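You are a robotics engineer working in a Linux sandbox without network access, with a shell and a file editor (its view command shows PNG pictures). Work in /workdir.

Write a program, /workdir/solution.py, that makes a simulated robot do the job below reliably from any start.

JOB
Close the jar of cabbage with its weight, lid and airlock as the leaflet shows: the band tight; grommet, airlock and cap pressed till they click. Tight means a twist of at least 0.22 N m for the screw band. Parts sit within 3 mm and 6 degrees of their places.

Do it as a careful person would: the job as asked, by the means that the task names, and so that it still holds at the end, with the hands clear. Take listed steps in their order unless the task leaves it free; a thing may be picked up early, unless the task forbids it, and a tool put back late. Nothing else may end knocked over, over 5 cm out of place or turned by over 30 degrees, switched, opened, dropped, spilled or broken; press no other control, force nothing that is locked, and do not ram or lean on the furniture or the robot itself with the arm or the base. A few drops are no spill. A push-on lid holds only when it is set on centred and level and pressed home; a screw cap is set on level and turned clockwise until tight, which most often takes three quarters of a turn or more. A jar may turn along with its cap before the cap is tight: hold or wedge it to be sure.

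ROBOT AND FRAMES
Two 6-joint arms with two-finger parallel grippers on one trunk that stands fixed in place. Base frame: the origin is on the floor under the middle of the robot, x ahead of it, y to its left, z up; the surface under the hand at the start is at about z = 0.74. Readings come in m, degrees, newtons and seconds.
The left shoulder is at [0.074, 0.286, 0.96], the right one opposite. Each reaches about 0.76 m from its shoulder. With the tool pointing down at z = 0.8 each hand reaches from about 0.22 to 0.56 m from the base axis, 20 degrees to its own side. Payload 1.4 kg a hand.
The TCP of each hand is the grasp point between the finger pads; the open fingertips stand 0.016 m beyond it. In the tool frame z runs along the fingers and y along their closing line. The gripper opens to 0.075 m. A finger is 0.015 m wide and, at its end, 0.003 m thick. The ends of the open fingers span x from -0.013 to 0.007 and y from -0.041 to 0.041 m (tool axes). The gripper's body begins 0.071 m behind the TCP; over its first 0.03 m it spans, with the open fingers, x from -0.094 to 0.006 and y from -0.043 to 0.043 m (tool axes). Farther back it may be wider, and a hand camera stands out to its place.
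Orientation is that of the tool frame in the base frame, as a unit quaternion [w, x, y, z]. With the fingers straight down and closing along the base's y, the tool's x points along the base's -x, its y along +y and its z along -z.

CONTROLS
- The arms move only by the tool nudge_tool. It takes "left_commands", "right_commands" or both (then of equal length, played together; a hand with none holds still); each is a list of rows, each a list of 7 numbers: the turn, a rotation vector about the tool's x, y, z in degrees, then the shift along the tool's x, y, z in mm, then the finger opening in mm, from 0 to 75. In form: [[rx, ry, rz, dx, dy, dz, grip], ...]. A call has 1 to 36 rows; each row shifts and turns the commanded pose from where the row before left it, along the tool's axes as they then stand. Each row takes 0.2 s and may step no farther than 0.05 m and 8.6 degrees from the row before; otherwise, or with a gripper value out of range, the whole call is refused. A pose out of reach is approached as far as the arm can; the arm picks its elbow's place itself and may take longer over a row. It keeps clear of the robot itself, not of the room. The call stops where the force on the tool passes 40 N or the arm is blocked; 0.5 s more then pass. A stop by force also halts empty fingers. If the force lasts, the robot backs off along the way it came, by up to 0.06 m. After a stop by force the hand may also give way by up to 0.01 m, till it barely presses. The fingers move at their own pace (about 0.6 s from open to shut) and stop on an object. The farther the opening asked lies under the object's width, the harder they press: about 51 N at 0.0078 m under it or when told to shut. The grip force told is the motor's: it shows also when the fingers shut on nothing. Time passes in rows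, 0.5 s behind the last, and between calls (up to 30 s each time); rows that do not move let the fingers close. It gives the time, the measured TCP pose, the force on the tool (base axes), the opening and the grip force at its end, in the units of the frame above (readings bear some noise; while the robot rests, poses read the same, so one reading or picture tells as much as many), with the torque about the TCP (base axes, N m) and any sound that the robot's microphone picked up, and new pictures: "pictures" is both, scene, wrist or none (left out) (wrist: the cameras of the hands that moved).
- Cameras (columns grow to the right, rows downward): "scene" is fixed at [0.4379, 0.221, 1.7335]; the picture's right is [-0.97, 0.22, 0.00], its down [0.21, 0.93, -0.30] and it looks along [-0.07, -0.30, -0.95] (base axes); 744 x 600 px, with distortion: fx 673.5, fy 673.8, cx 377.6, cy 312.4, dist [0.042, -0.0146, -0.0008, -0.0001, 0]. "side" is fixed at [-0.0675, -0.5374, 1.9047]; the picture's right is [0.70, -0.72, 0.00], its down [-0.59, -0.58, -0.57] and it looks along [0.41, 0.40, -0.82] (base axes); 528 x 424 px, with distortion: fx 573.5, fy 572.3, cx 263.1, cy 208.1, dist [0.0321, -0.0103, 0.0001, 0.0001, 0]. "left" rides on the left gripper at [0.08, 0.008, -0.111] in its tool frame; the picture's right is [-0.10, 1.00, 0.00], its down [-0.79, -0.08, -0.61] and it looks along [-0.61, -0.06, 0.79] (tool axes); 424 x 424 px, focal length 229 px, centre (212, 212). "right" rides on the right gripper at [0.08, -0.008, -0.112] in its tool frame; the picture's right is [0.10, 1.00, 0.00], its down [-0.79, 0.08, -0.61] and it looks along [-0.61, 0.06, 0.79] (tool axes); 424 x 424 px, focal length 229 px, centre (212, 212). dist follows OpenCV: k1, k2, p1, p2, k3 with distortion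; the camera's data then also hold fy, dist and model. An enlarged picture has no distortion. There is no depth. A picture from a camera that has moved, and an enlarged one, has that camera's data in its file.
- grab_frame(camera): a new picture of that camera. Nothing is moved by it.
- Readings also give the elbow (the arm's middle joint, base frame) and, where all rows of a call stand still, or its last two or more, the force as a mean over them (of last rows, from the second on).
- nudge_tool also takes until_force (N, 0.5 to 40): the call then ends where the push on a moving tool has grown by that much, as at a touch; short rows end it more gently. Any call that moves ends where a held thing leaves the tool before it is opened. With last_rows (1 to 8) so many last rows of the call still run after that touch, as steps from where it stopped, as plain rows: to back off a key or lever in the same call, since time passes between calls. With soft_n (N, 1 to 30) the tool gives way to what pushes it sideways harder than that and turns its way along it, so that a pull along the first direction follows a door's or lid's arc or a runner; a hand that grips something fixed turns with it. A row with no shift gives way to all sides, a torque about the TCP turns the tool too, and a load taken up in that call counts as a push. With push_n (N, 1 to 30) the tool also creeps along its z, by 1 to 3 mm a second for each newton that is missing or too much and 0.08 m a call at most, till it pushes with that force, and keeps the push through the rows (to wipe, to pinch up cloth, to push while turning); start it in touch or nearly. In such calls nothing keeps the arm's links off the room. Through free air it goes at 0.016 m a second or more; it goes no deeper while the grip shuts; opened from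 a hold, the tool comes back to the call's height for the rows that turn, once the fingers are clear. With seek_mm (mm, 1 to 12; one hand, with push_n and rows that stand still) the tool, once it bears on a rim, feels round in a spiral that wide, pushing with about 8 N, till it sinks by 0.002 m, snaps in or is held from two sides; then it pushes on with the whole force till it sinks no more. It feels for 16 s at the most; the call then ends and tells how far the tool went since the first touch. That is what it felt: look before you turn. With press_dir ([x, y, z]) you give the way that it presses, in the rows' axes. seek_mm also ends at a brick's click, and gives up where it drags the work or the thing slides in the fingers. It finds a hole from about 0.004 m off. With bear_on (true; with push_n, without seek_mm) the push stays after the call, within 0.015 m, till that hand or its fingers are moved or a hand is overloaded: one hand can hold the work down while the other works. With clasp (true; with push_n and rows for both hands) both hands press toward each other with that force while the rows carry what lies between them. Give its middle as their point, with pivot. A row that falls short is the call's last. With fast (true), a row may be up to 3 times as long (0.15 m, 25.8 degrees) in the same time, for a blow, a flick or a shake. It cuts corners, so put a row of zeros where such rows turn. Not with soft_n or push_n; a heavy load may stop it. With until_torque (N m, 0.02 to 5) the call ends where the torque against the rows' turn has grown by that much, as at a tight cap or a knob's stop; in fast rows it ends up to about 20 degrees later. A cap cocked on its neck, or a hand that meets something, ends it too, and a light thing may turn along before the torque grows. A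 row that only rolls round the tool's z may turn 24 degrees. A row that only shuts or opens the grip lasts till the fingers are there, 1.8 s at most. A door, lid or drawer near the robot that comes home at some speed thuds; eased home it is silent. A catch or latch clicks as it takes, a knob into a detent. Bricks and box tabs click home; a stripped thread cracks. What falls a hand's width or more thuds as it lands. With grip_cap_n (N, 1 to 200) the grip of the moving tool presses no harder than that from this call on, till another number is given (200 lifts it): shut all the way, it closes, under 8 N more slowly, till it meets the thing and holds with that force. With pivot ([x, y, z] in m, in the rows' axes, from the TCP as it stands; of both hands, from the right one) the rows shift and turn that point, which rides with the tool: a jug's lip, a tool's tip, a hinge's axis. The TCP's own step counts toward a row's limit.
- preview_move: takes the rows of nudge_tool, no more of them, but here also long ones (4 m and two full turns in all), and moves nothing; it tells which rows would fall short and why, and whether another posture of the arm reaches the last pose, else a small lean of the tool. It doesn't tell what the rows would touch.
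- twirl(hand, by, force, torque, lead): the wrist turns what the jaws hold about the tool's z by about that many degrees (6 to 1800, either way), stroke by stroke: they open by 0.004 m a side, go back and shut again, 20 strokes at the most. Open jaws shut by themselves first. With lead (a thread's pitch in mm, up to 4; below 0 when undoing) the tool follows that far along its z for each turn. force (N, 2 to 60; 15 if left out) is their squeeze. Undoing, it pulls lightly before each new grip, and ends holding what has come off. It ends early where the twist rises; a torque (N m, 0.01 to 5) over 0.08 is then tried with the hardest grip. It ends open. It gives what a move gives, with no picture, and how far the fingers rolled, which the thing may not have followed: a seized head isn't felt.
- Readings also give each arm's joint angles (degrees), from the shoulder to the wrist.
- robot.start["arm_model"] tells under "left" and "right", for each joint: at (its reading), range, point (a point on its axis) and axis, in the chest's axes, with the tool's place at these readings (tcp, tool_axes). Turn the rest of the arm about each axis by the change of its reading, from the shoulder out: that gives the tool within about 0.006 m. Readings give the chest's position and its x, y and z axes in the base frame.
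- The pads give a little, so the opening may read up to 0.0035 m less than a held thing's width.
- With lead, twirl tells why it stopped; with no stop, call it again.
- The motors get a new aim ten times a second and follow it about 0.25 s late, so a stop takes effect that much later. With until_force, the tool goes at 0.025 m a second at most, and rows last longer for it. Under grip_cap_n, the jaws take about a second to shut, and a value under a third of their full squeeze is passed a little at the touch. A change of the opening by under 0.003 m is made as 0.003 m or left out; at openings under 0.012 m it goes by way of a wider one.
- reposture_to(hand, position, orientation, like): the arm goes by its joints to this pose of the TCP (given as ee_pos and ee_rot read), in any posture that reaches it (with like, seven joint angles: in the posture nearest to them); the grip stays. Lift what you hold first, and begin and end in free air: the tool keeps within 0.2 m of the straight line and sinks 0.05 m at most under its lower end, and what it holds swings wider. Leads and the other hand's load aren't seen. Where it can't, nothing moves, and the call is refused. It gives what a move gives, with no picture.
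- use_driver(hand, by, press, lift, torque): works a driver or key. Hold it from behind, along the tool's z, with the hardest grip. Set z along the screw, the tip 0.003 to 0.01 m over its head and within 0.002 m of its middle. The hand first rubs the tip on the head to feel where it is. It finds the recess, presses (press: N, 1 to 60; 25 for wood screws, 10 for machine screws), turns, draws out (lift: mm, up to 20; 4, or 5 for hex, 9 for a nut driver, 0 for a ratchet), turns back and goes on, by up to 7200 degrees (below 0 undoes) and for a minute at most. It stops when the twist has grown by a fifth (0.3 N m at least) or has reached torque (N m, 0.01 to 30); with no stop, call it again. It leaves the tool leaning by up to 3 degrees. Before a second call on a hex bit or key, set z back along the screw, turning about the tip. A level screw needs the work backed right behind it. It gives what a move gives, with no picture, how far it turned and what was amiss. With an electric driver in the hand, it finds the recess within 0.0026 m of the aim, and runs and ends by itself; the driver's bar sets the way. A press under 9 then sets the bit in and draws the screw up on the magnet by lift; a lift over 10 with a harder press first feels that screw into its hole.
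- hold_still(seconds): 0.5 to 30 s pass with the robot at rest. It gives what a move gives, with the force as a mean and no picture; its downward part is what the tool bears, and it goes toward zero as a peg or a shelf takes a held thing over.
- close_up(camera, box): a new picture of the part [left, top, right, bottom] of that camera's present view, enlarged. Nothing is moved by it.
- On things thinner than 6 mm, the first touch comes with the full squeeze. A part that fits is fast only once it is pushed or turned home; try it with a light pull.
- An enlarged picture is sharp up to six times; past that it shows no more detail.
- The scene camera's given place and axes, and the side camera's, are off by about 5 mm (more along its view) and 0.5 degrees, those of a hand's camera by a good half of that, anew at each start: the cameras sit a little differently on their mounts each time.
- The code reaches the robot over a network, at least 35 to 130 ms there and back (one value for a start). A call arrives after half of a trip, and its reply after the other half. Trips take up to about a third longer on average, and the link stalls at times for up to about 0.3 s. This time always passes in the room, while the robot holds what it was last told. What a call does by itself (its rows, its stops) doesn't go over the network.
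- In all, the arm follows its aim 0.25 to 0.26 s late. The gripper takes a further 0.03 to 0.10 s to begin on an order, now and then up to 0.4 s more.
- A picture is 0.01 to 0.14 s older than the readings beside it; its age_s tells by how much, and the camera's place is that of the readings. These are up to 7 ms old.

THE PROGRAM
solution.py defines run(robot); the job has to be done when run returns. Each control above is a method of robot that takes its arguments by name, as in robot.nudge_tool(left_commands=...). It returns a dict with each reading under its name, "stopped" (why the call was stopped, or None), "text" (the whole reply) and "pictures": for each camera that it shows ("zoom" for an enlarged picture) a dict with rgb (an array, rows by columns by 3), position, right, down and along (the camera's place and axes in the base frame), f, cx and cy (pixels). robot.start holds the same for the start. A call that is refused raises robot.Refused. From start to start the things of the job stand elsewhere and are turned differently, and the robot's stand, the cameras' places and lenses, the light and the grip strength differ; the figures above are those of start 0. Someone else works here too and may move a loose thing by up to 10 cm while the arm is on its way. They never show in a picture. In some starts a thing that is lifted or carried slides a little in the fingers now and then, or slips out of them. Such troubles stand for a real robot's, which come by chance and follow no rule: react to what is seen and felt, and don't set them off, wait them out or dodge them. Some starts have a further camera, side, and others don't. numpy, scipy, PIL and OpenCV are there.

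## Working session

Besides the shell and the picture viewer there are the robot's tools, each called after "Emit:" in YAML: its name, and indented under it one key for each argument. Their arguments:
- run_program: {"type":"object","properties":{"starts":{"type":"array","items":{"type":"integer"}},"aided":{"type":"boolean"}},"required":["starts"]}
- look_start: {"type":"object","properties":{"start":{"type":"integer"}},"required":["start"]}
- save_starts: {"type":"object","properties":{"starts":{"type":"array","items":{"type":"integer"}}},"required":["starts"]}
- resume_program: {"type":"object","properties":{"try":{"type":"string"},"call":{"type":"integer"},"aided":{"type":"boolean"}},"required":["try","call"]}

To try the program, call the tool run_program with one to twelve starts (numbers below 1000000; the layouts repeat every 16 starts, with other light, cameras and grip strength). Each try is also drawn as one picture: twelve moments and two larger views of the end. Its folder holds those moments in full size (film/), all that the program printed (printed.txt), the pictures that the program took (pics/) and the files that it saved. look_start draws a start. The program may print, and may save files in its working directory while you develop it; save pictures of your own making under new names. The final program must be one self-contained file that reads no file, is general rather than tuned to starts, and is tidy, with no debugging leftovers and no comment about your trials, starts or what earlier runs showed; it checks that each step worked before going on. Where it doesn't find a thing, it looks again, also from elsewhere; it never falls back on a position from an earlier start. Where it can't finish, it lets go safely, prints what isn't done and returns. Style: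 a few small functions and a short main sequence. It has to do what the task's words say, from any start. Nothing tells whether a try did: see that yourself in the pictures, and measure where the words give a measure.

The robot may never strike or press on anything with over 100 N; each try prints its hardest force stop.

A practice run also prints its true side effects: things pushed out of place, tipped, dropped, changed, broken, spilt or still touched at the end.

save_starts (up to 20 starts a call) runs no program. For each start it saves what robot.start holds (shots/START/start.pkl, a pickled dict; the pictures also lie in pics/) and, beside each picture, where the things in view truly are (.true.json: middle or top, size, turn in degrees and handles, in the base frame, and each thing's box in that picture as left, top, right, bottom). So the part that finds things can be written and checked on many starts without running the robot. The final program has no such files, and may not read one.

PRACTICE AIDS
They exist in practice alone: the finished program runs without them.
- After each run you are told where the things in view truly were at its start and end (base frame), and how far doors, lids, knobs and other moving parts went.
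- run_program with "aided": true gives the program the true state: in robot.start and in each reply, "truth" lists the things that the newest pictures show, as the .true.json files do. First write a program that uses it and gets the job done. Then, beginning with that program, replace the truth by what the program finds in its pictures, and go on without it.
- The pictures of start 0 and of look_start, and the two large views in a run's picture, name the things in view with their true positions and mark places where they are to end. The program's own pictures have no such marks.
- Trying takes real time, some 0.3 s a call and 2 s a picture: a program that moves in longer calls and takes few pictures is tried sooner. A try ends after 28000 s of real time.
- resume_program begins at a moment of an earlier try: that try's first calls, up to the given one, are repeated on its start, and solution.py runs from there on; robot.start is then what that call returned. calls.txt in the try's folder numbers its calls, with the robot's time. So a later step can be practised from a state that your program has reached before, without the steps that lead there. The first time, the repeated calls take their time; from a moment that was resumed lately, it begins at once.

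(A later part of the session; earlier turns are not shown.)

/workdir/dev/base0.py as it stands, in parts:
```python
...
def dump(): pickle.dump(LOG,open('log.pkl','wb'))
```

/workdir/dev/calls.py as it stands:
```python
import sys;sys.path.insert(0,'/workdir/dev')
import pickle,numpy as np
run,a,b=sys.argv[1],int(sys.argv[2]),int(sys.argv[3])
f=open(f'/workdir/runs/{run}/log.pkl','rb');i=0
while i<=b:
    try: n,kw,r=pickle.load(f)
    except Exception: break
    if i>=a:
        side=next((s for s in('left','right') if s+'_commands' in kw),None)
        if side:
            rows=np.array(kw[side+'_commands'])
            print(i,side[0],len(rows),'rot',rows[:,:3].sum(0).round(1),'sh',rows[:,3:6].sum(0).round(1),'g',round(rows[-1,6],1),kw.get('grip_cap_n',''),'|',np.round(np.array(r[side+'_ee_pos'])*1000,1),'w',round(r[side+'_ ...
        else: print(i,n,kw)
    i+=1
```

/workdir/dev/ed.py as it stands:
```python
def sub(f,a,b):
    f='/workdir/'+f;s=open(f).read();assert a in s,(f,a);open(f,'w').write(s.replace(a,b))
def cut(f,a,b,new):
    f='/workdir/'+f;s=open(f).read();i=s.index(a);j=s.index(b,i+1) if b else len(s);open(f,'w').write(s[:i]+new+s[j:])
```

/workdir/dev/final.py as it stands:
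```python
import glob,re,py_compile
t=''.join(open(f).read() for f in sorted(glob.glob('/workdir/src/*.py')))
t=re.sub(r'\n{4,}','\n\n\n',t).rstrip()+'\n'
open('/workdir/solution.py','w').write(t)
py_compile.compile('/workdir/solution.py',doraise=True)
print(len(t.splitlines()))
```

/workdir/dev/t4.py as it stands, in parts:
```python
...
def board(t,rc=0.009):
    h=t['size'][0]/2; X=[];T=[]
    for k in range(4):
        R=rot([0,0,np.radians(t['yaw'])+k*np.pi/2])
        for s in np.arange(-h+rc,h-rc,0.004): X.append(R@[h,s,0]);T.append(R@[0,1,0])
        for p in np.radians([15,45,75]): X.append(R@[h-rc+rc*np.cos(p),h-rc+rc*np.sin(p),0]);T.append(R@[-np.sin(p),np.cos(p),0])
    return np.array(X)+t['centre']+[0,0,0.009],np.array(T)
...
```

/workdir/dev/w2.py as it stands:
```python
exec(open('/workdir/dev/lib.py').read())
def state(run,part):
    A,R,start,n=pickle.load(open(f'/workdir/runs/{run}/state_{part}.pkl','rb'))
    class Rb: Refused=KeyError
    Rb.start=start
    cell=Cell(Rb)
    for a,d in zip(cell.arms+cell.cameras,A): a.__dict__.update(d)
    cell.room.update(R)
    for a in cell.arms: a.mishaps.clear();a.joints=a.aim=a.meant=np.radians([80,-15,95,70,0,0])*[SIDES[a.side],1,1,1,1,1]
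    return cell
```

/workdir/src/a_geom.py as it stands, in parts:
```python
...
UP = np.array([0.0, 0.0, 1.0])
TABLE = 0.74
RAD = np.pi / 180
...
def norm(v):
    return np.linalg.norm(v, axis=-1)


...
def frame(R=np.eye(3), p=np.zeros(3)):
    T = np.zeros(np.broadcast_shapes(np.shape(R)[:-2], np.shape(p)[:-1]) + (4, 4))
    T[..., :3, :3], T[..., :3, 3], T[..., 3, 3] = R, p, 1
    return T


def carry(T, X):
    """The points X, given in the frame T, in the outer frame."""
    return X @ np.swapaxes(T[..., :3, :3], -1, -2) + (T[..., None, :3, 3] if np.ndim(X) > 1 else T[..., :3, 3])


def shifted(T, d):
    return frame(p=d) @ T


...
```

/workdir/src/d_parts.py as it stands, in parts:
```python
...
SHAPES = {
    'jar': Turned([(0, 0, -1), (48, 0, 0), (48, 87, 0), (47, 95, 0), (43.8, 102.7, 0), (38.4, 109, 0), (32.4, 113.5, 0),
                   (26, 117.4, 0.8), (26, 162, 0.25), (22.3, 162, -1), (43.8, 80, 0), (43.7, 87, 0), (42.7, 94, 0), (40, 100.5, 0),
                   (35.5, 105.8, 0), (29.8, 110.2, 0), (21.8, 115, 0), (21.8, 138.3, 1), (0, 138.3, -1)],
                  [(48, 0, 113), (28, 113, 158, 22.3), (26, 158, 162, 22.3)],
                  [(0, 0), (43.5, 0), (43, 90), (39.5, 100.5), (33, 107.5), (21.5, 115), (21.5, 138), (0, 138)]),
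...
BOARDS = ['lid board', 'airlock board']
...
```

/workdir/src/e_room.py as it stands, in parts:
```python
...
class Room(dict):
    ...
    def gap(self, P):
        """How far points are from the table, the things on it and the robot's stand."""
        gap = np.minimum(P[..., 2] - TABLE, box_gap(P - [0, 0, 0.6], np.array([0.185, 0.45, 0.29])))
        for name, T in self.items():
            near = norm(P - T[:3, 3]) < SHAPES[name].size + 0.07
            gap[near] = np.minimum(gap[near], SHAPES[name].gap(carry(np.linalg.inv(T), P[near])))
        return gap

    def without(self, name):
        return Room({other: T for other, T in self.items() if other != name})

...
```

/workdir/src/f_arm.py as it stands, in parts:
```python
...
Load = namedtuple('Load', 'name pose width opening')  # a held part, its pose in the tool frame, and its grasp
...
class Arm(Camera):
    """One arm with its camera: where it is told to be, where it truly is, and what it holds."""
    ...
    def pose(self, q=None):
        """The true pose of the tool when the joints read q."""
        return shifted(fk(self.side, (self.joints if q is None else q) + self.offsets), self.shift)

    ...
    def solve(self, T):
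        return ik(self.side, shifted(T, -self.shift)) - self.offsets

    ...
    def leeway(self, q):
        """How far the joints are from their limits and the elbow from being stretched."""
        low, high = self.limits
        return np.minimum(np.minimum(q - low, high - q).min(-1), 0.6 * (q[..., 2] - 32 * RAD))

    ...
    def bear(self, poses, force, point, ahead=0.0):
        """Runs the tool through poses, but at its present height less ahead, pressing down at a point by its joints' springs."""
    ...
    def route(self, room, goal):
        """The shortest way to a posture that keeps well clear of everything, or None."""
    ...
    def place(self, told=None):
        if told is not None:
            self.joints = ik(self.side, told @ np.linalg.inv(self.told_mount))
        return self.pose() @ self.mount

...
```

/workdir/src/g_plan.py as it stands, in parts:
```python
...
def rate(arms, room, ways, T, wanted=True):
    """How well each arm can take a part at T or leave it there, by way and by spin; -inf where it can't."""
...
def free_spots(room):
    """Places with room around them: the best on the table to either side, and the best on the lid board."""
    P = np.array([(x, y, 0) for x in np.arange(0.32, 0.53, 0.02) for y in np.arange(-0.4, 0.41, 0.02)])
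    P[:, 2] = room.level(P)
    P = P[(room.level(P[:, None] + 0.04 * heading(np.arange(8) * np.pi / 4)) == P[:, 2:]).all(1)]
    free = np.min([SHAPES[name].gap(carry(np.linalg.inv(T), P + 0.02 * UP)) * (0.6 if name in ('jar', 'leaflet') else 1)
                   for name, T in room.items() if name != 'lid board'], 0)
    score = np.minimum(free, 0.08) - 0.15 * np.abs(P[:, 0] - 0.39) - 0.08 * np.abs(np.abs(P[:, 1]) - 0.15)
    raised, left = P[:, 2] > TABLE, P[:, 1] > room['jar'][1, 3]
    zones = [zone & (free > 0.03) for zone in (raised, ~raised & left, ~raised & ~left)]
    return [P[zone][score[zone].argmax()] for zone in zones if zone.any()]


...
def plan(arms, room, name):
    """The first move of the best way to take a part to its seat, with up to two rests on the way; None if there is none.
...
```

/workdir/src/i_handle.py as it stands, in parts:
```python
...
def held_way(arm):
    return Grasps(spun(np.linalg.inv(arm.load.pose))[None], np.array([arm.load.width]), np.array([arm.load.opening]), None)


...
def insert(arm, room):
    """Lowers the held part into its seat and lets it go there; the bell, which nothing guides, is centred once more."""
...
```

```bash
cd /workdir; python3 dev/calls.py 068_start182 909 968 | cut -c1-135 | sed "s/close_up {'camera': //; s/ g 17.0 / /"; sed -n '/===== bell/,/===== cap/p' runs/068_start182/out.txt | grep -E "register right" | sed -n 1,12p; awk '$1>=950 && $1<=962' runs/068_start182/bear.txt | cut -c1-120
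```

```text
909 'left', 'box': [126, 19, 318, 210]}
910 r 1 rot [ 0.2 -0.1 -0.4] sh [ 2.3 -4.4  4.9]  | [ 473.5  -68.3 1031.4] w 20.9 14.2 [-1.0, -0.1, 0.3]  
911 r 1 rot [-0.  -0.1 -0.4] sh [ 4.2 -3.3  2.9]  | [ 476.6  -71.1 1027.1] w 20.9 14.2 [0.3, 1.4, 1.9]  
912 r 1 rot [0. 0. 0.] sh [4.5 0.2 2. ]  | [ 476.5  -70.7 1022.5] w 20.9 13.6 [-0.2, 1.0, 0.7]  
913 r 1 rot [-0.   0.1 -0.1] sh [1.  0.2 0.1]  | [ 476.5  -70.7 1021.6] w 20.9 13.8 [-0.3, -0.1, -0.2]  
914 'right', 'box': [29, 0, 421, 250]}
915 'left', 'box': [138, 25, 304, 191]}
916 r 1 rot [-0.2  1.   0.3] sh [ 0.2 -0.2  0. ]  | [ 474.7  -72.5 1016.8] w 20.9 14.0 [-1.5, -0.9, 0.8]  
917 r 1 rot [-0.2 -0.2  0.2] sh [-5.   0.4 -0.3]  | [ 476.3  -70.9 1021.6] w 20.9 14.4 [-1.9, -1.4, -1.3]  
918 'right', 'box': [29, 0, 420, 250]}
919 'left', 'box': [138, 25, 304, 190]}
920 r 1 rot [-0.   0.6  0. ] sh [-0.2  0.1 -0.1]  | [ 476.6  -70.8 1022. ] w 20.9 14.0 [-1.9, -0.9, -0.7]  
921 'right', 'box': [29, 0, 420, 250]}
922 'left', 'box': [138, 24, 304, 190]}
923 r 1 rot [-0.  -2.4  0.2] sh [ 0.1  0.2 -0.2]  | [ 478.6  -69.6 1019.6] w 20.9 14.1 [1.6, 0.7, 0.6]  
924 r 1 rot [ 0.5 -0.1  0.3] sh [-0.7  0.2 -3.1]  | [ 477.2  -70.1 1019.2] w 20.9 13.8 [0.2, 1.8, 0.0]  
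925 r 1 rot [ 0.1 -0.3  0.3] sh [-1.6 -0.  -2. ]  | [ 476.6  -70.4 1022.4] w 20.9 13.8 [1.4, 0.2, -0.2]  
926 r 1 rot [ 0.1  0.1 -0.2] sh [ 1.1  0.  -0.3]  | [ 475.5  -72.1 1021.1] w 20.9 14.3 [2.1, 1.2, 0.7]  
927 r 1 rot [-0.4 -0.1 -0. ] sh [-0.8  1.   0.6]  | [ 475.1  -71.8 1020.8] w 20.9 14.2 [-0.3, -1.1, -0.6]  
928 r 1 rot [-0.2 -0.2 -0.1] sh [-1.2  0.5  0.7]  | [ 476.1  -70.8 1022.7] w 20.9 14.5 [1.2, -0.4, -0.4]  
929 r 1 rot [-0.   0.4 -0.2] sh [1.1 0.1 0.3]  | [ 475.5  -70.6 1021.6] w 20.9 14.6 [-0.9, -0.8, -0.2]  
930 'right', 'box': [24, 0, 422, 252]}
931 'left', 'box': [138, 24, 304, 190]}
932 r 1 rot [-0.2  2.1  0.4] sh [0. 1. 0.]  | [ 474.5  -70.9 1025.8] w 20.9 14.4 [-2.0, -1.1, -1.5]  
933 r 1 rot [-0.1  0.6  0.3] sh [3.4 0.5 2.7]  | [ 474.7  -70.2 1022.4] w 20.9 14.3 [-0.8, -0.7, -0.1]  
934 r 1 rot [ 0.1  0.2 -0.1] sh [ 0.5 -0.   1. ]  | [ 474.3  -70.  1020.3] w 20.9 14.3 [-0.9, -0.8, 0.5]  
935 r 1 rot [-0.1 -0.1 -0.1] sh [-1.5 -0.4  0.3]  | [ 475.7  -68.9 1021.1] w 20.9 14.2 [-1.2, -0.7, -0.6]  
936 r 1 rot [ 0.5 -0.  -0.1] sh [-0.1 -0.7 -0.8]  | [ 475.6  -69.  1021.5] w 20.9 14.5 [-1.1, -0.8, -0.9]  
937 r 1 rot [ 0.  -0.2 -0.1] sh [ 0.2 -0.7 -0.4]  | [ 475.8  -69.3 1021.5] w 20.9 13.8 [-0.2, -0.1, -0.4]  
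938 r 1 rot [ 0.  -0.2 -0.1] sh [ 0.2 -0.3 -0.5]  | [ 476.7  -69.8 1022.4] w 20.9 13.9 [1.3, 0.6, 1.0]  
939 r 1 rot [-0.   0.2  0. ] sh [ 1.3  0.6 -0.6]  | [ 475.8  -69.  1021.6] w 20.9 14.2 [-1.2, 0.1, 0.4]  
940 r 1 rot [0.1 0.1 0. ] sh [ 0.4 -0.6 -0.6]  | [ 476.2  -69.6 1021.6] w 20.9 14.3 [0.3, 0.2, -0.1]  
941 r 1 rot [-0.   0.1  0. ] sh [ 0.4  0.2 -0.6]  | [ 475.7  -69.5 1021. ] w 20.9 14.2 [0.7, 0.2, 0.1]  
942 'right', 'box': [30, 0, 415, 249]}
943 'left', 'box': [139, 24, 304, 189]}
944 r 1 rot [ 0.3 -0.5 -0.6] sh [-0.1 -0.1 -0.3]  | [ 475.7  -70.5 1019.8] w 20.9 13.8 [1.8, 1.0, 1.3]  
945 r 1 rot [-0.  -0.5 -0.3] sh [-1.7  0.5 -0.9]  | [ 475.1  -71.9 1018. ] w 20.9 14.0 [-0.2, 0.2, -1.1]  
946 r 1 rot [-0.2 -0.5  0.1] sh [-3.9  1.4 -0.8]  | [ 474.9  -70.2 1019.9] w 20.9 13.6 [0.0, 0.4, 0.0]  
947 r 1 rot [-0.1 -0.1  0.1] sh [-1.8 -0.1 -0.5]  | [ 474.5  -69.6 1020.6] w 20.9 14.0 [0.5, 0.0, -0.3]  
948 r 1 rot [-0.1 -0.   0.1] sh [-1.2 -0.8 -0.1]  | [ 475.2  -70.5 1020.8] w 20.9 13.8 [-1.2, -0.7, -1.1]  
949 r 1 rot [-0.   0.   0.1] sh [-1.   0.3 -0.2]  | [ 474.6  -70.  1021.8] w 20.9 14.2 [0.5, -0.1, -0.8]  
950 'right', 'box': [30, 0, 418, 249]}
951 'left', 'box': [138, 24, 304, 190]}
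952 r 1 rot [ 0.   0.8 -0.1] sh [2.1 0.8 1.4]  | [ 475.   -69.2 1025.4] w 20.9 13.8 [-0.2, -0.7, 0.0]  
953 r 1 rot [-0.   2.  -0.1] sh [ 6.9  0.1 -0.8]  | [ 470.7  -71.2 1019.4] w 20.9 14.6 [-0.4, -0.4, -1.4]  
954 r 1 rot [ 0.  -0.5  0. ] sh [ 4.1 -0.   4.8]  | [ 473.7  -70.1 1019.9] w 20.9 14.0 [-0.8, 0.3, -0.2]  
955 r 1 rot [-0.   1.7 -0.1] sh [9.  0.2 1. ]  | [ 472.4  -70.2 1016. ] w 20.9 14.1 [-1.1, -0.1, 1.3]  
956 r 1 rot [ 0.  -0.1  0. ] sh [3.1 0.  2.2]  | [ 473.8  -69.6 1015.5] w 20.9 14.3 [-0.4, -0.9, 1.7]  
957 r 1 rot [-0.   1.8 -0.1] sh [10.2  0.2  1. ]  | [ 474.6  -70.1 1015. ] w 20.9 14.3 [-0.1, 0.2, 2.6]  
958 r 1 rot [-0.1  1.8 -0.1] sh [10.1  0.3  1. ]  | [ 475.   -69.2 1013.9] w 20.9 14.3 [-0.4, -0.5, 2.1]  
959 r 1 rot [-0.  0. -0.] sh [ 1.  -0.   0.6]  | [ 475.2  -69.4 1014. ] w 20.9 13.6 [1.3, 1.6, 3.3]  
960 r 1 rot [-0.1  1.8 -0.1] sh [9.6 0.3 0.6]  | [ 475.3  -69.8 1013.6] w 20.9 13.6 [0.8, -0.7, 3.7]  
961 r 2 rot [ 0.1 -3.7  0.2] sh [-21.6  -0.5  -3.2]  | [ 475.6  -68.9 1014.2] w 20.9 14.2 [0.5, -1.0, 2.0]  
962 r 6 rot [ 0.1 -5.5  0.2] sh [-41.3  -1.1  -8.8]  | [ 477.9  -67.2 1025.9] w 20.9 14.0 [-2.2, -1.2, -1.2]  
963 r 1 rot [-0.  0. -0.] sh [4.5 0.1 2.2]  | [ 479.3  -66.  1027.9] w 20.9 14.0 [1.3, 0.4, 0.7]  
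964 r 1 rot [ 0.3  1.  -0.3] sh [ 7.5 -0.7 -1.8]  | [ 474.3  -69.5 1019.1] w 20.9 14.3 [1.6, 0.8, -0.6]  
965 r 1 rot [ 0.  -0.3  0.1] sh [-3.1 -0.3 -0.5]  | [ 474.5  -70.  1019.1] w 20.9 14.1 [0.1, -0.6, -1.0]  
966 r 1 rot [ 0.1 -0.3  0.1] sh [-3.1  0.3 -0.5]  | [ 475.4  -69.3 1021.6] w 20.9 13.3 [0.7, 0.1, -1.8]  
967 'right', 'box': [32, 0, 416, 249]}
968 'left', 'box': [138, 24, 304, 190]}
  [905] register right 0.64 [-4.8  2.8  1. ] elbow 113
  [908] register right 0.63 [-0.3 -0.3 -0.2] elbow 113
  [914] register right 0.67 [1.2 0.7 0.1] elbow 115
  [918] register right 0.68 [ 0.5  0.1 -0.2] elbow 114
  [921] register right 0.68 [ 0.3 -0.2  0. ] elbow 113
  [930] register right 0.67 [ 0.2 -1.2  0.1] elbow 116
  [942] register right 0.68 [ 0.2  0.4 -0.2] elbow 113
  [950] register right 0.68 [ 0.2 -0.6 -0.3] elbow 114
  [967] register right 0.67 [-0.2  0.5 -0.1] elbow 113
  [980] register right 0.59 [ 0.4 -0.2  0.3] elbow 124
  [987] register right 0.61 [ 0.2 -0.4  0.1] elbow 124
  [995] register right 0.62 [-0.5  1.9 -0.2] elbow 123
952 lower 0 True [-0.3 -0.  28.4  0.3 -0.5  0.1] [-0.2, -0.7, 0.0] [0.03, -0.03, 0.0] 20.9 
953 lower 1 True [-4.4 -1.9 22.2 -0.6  1.1  0.2] [-0.4, -0.4, -1.4] [0.03, -0.04, 0.0] 20.9 
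954 lower 1 True [-1.5 -0.8 22.8 -0.2  0.5  0.1] [-0.8, 0.3, -0.2] [-0.01, 0.04, 0.0] 20.9 
955 lower 2 True [-2.7 -0.9 18.9 -0.5  0.8  0.1] [-1.1, -0.1, 1.3] [0.01, 0.02, 0.0] 20.9 
956 lower 2 True [-1.3 -0.3 18.4 -0.4  0.7  0. ] [-0.4, -0.9, 1.7] [0.0, 0.01, 0.04] 20.9 
957 lower 3 True [-0.6 -0.9 17.9 -0.4  0.6  0. ] [-0.1, 0.2, 2.6] [-0.03, 0.04, -0.02] 20.9 
958 lower 4 True [-0.2  0.  16.8 -0.1  0.2 -0.2] [-0.4, -0.5, 2.1] [0.07, 0.0, 0.0] 20.9 
959 lower 4 True [ 0.  -0.2 16.9 -0.1  0.2 -0.2] [1.3, 1.6, 3.3] [-0.03, 0.04, 0.04] 20.9 
960 lower 5 True [ 0.1 -0.6 16.5 -0.   0.2 -0.1] [0.8, -0.7, 3.7] [0.03, 0.01, -0.03] 20.9 
961 lower 3.0 True [ 0.4  0.3 17.1  0.   0.1  0.1] [0.5, -1.0, 2.0] [0.04, 0.03, 0.03] 20.9 
```

```bash
cd /workdir; rm -rf /tmp/src_try; python3 - <<'EOF'
import sys;sys.path.insert(0,'dev')
from ed import *
sub('src/g_plan.py',"""the best on the table to either side, and the best on the lid board.""","""the best on the table and the best on a board, to either side of the jar.""")
sub('src/g_plan.py',"""    free = np.min([SHAPES[name].gap(carry(np.linalg.inv(T), P + 0.02 * UP)) * (0.6 if name in ('jar', 'leaflet') else 1)
                   for name, T in room.items() if name != 'lid board'], 0)
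""","""    raised, left = P[:, 2] > TABLE, P[:, 1] > room['jar'][1, 3]
    free = np.min([SHAPES[name].gap(carry(np.linalg.inv(T), P + 0.02 * UP)) * (0.6 if name in ('jar', 'leaflet') else 1)
                   + raised * (name in BOARDS) for name, T in room.items() if name != 'lid board'], 0)
""")
sub('src/g_plan.py',"""    raised, left = P[:, 2] > TABLE, P[:, 1] > room['jar'][1, 3]
    zones = [zone & (free > 0.03) for zone in (raised, ~raised & left, ~raised & ~left)]
""","""    zones = [level & side & (free > 0.03) for level, side in product((raised, ~raised), (left, ~left))]
""")
EOF
cat > /tmp/d4.py <<'EOF'
exec(open('/workdir/dev/w2.py').read())
C=(('056_start158','grommet'),('056_start151','grommet'),('056_start148','cap'),('062_start167','bell'),('056_start152','body'),('062_start161','body'),('062_start159','weight'),('062_start162','bell'))
for run,name in C[int(sys.argv[1])::2]:
    cell=state(run,name);room,arms=cell.room,cell.arms
    m=plan(arms,room,name);arm=m.arm
    print(run,name,room[name][:2,3],'spots',[p.round(2).tolist() for p in free_spots(room.without(name))],'\n   ->',round(m.value,2),arm.side,m.place[:3,3],m.place[:3,2],flush=True)
    arm.joints=arm.solve(shifted(room[name]@m.pick,.04*UP));arm.load=Load(name,np.linalg.inv(m.pick),m.width,m.opening);arm.grip=m.width-.005;del room[name]
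    way=held_way(arm);v=rate([arm],room,way,m.place)[0,0];goal=arm.solve(shifted(m.place@way.poses[0,v.argmax()],.04*UP))
    pickle.dump((run,name,arm.side,arm.joints,tuple(arm.load),arm.grip,goal),open(f'/tmp/case_{run}_{name}.pkl','wb'))
    w=[arm.joints,*arm.route(room,goal)];P=arm.pose(np.concatenate([np.linspace(a,b,20) for a,b in zip(w,w[1:])]))[:,:3,3]
    print('   route maxz',P[:,2].max().round(2),'minx',P[:,0].min().round(2),'len',norm(np.diff(P,axis=0)).sum().round(2),flush=True)
EOF
export OMP_NUM_THREADS=1; python3 /tmp/d4.py 0 > /tmp/a.txt 2>&1 & python3 /tmp/d4.py 1 > /tmp/b.txt 2>&1; wait; cat /tmp/a.txt /tmp/b.txt
```

```text
056_start158 grommet [ 0.58 -0.23] spots [[0.42, 0.14, 0.76], [0.46, -0.18, 0.76], [0.34, 0.12, 0.74], [0.32, -0.1, 0.74]] 
   -> -0.75 right [ 0.46 -0.18  0.77] [1. 0. 0.]
   route maxz 0.93 minx 0.45 len 0.34
056_start148 cap [ 0.33 -0.28] spots [[0.44, 0.14, 0.76], [0.44, -0.28, 0.76], [0.36, 0.12, 0.74], [0.32, -0.14, 0.74]] 
   -> -0.08 left [0.44 0.14 0.78] [ 0.    1.   -0.07]
   route maxz 1.0 minx 0.31 len 0.7
056_start152 body [ 0.57 -0.17] spots [[0.46, 0.18, 0.76], [0.46, -0.22, 0.76], [0.38, 0.14, 0.74], [0.34, -0.06, 0.74]] 
   -> 1.17 right [ 0.46 -0.22  0.78] [ 0.71 -0.71  0.  ]
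   route maxz 0.82 minx 0.46 len 0.13
062_start159 weight [0.49 0.06] spots [[0.38, 0.16, 0.76], [0.38, -0.24, 0.76], [0.4, 0.3, 0.74], [0.4, -0.4, 0.74]] 
   -> 1.03 right [ 0.38 -0.24  0.77] [0. 0. 1.]
   route maxz 1.15 minx 0.35 len 0.83
056_start151 grommet [ 0.27 -0.12] spots [[0.38, 0.22, 0.76], [0.36, -0.18, 0.76], [0.38, 0.38, 0.74], [0.38, -0.34, 0.74]] 
   -> -0.24 right [0.38 0.22 0.77] [0.71 0.71 0.  ]
   route maxz 1.14 minx 0.22 len 0.84
062_start167 bell [ 0.44 -0.06] spots [[0.38, 0.22, 0.76], [0.36, -0.18, 0.76], [0.38, 0.4, 0.74], [0.38, -0.32, 0.74]] 
   -> 0.0 right [ 0.36 -0.18  0.77] [-0.71  0.71  0.  ]
   route maxz 0.88 minx 0.37 len 0.27
062_start161 body [ 0.57 -0.25] spots [[0.46, 0.14, 0.76], [0.5, -0.22, 0.76], [0.36, 0.14, 0.74], [0.32, -0.16, 0.74]] 
   -> 0.65 right [ 0.32 -0.16  0.76] [ 0. -1.  0.]
   route maxz 1.14 minx 0.32 len 0.82
062_start162 bell [ 0.5  -0.37] spots [[0.4, 0.14, 0.76], [0.44, -0.28, 0.76], [0.38, 0.28, 0.74], [0.42, -0.4, 0.74]] 
   -> 1.13 right [ 0.42 -0.4   0.76] [0. 0. 1.]
   route maxz 0.92 minx 0.42 len 0.25
```

```bash
cd /workdir; cat > /tmp/d5.py <<'EOF'
exec(open('/workdir/dev/w2.py').read())
_d=Arm.detours
def mids(s,q,toward):
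    out=_d(s,q,toward)
    T=s.pose((q+toward)/2);A,B=s.pose(q),s.pose(toward)
    mid=(A+B)[:3,3]/2
    W=s.solve(frame(T[:3,:3],np.array([np.r_[xy,z] for xy in (T[:2,3],mid[:2]) for z in (0.87,0.94,1.0)])))
    return out[:-1]+list(W[s.leeway(W)>2*RAD])+out[-1:]
for f in sorted(glob.glob('/tmp/case_*.pkl')):
    run,name,side,q,load,grip,goal=pickle.load(open(f,'rb'))
    cell=state(run,name);room=cell.room;del room[name];arm=[a for a in cell.arms if a.side==side][0]
    arm.joints,arm.load,arm.grip=q,Load(*load),grip;s=f'{run} {name}'
    for d in (_d,mids):
        Arm.detours=d;t=time.time();w=[arm.joints,*arm.route(room,goal)];Q=np.concatenate([np.linspace(a,b,20) for a,b in zip(w,w[1:])]);P=arm.pose(Q)[:,:3,3]
        s+=f' | maxz {P[:,2].max():.2f} minx {P[:,0].min():.2f} len {norm(np.diff(P,axis=0)).sum():.2f} t {time.time()-t:.1f}'
    print(s,flush=True)
EOF
OMP_NUM_THREADS=1 python3 /tmp/d5.py
```

```text
056_start148 cap | maxz 1.00 minx 0.31 len 0.70 t 0.1 | maxz 0.87 minx 0.33 len 0.48 t 0.0
056_start151 grommet | maxz 1.14 minx 0.22 len 0.84 t 0.1 | maxz 1.14 minx 0.22 len 0.84 t 0.1
056_start152 body | maxz 0.82 minx 0.46 len 0.13 t 0.0 | maxz 0.82 minx 0.46 len 0.13 t 0.0
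056_start158 grommet | maxz 0.93 minx 0.45 len 0.34 t 0.2 | maxz 0.94 minx 0.45 len 0.33 t 0.2
062_start159 weight | maxz 1.15 minx 0.35 len 0.83 t 0.1 | maxz 1.15 minx 0.35 len 0.83 t 0.2
062_start161 body | maxz 1.14 minx 0.32 len 0.82 t 0.2 | maxz 1.14 minx 0.32 len 0.82 t 0.3
062_start162 bell | maxz 0.92 minx 0.42 len 0.25 t 0.0 | maxz 0.87 minx 0.42 len 0.15 t 0.0
062_start167 bell | maxz 0.88 minx 0.37 len 0.27 t 0.1 | maxz 0.88 minx 0.37 len 0.27 t 0.1
```

```bash
cd /workdir; cp bak/src_067/*.py src/; python3 - <<'EOF'
import glob,re,numpy as np,pickle,os
np.set_printoptions(precision=1,suppress=True)
R=[];C={}
for d in sorted(glob.glob('runs/056_start*')+glob.glob('runs/062_start*')+glob.glob('runs/065_start*')+glob.glob('runs/068*')):
    if not os.path.exists(d+'/state_bell.pkl'): continue
    txt=open(d+'/out.txt').read();st={m[0]:int(m[1]) for m in re.findall(r'===== (\w+) (\d+)',txt)}
    seqs=[];last=-9
    for l in open(d+'/bear.txt'):
        n=int(l.split()[0])
        if ' lower ' in l:
            v=np.array(re.search(r'\[(.*?)\]',l).group(1).split(),float)
            if n!=last+1: seqs.append([])
            seqs[-1].append((n,np.hypot(*v[:2]),v[2],float(l.split()[-1]) if l.split()[-1][0].isdigit() else 0));last=n
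    for s in seqs:
        part=[p for p,n in st.items() if n<s[0][0]][-1]
        if part=='bell' and s[0][2]>14 and s[0][3]>15:
            s=np.array(s);top=max(s[0,2],s[:,2].max());R+=[(top-z,e) for _,e,z,_ in s]
            print(d[5:],'start',top,'end',s[-1,2],'max lateral',s[:,1].max().round(1),'at',(top-s[s[:,1].argmax(),2]).round(1)) if s[-1,2]>8 or s[:,1].max()>2.8 else 0
            C[d]=C.get(d,0)+1
R=np.array(R);print(len(C),sum(C.values()))
for a,b in((0,3),(3,6),(6,9),(9,12),(12,16),(16,30)):
    e=R[(R[:,0]>=a)&(R[:,0]<b),1];print(a,b,len(e),np.percentile(e,[50,90,97]))
EOF
```

```text
056_start150 start 21.7 end -5.0 max lateral 3.0 at 25.4
056_start158 start 22.3 end 15.7 max lateral 3.6 at 4.6
062_start165 start 23.3 end 16.1 max lateral 3.4 at 5.7
062_start165 start 20.9 end -3.3 max lateral 3.0 at 18.0
065_start171 start 22.7 end 0.7 max lateral 3.2 at 6.5
065_start172 start 21.5 end -4.0 max lateral 3.0 at 17.5
065_start177 start 18.7 end -7.6 max lateral 3.1 at 13.0
065_start178 start 22.9 end 2.5 max lateral 10.4 at 20.9
068_start182 start 28.4 end 17.1 max lateral 4.8 at 6.2
068_start182 start 20.9 end -1.3 max lateral 3.2 at 0.0
27 30
0 3 47 [0.9 1.9 2.6]
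3 6 28 [1.3 2.5 3.4]
6 9 33 [1.  2.4 3.3]
9 12 24 [1.2 2.7 3. ]
12 16 30 [0.8 2.9 6.9]
16 30 80 [0.9 2.7 8.7]
```

```bash
cd /workdir; python3 dev/final.py; for s in 179 184 190; do cmp solution.py runs/067_start$s/solution.py && echo "same as try $s"; done; grep -cE "open\(|pickle|/workdir|\['truth'\]" solution.py; tail -12 solution.py; for s in $(seq 179 190); do tail -1 runs/067_start$s/printed.txt; done | sort | uniq -c
```

```text
1956
same as try 179
same as try 184
same as try 190
0

def run(robot):
    cell, left = Cell(robot), list(PARTS)
    try:
        prepare(cell)
        for name in PARTS:
            install(cell, name)
            left.remove(name)
        print('the jar is closed')
    except cell.troubles as reason:
        print(f'{reason}; not done: {", ".join(left)}')
    withdraw(cell)
      1 the grommet could not be put in place; not done: grommet, body, bell, cap
     11 the jar is closed
```

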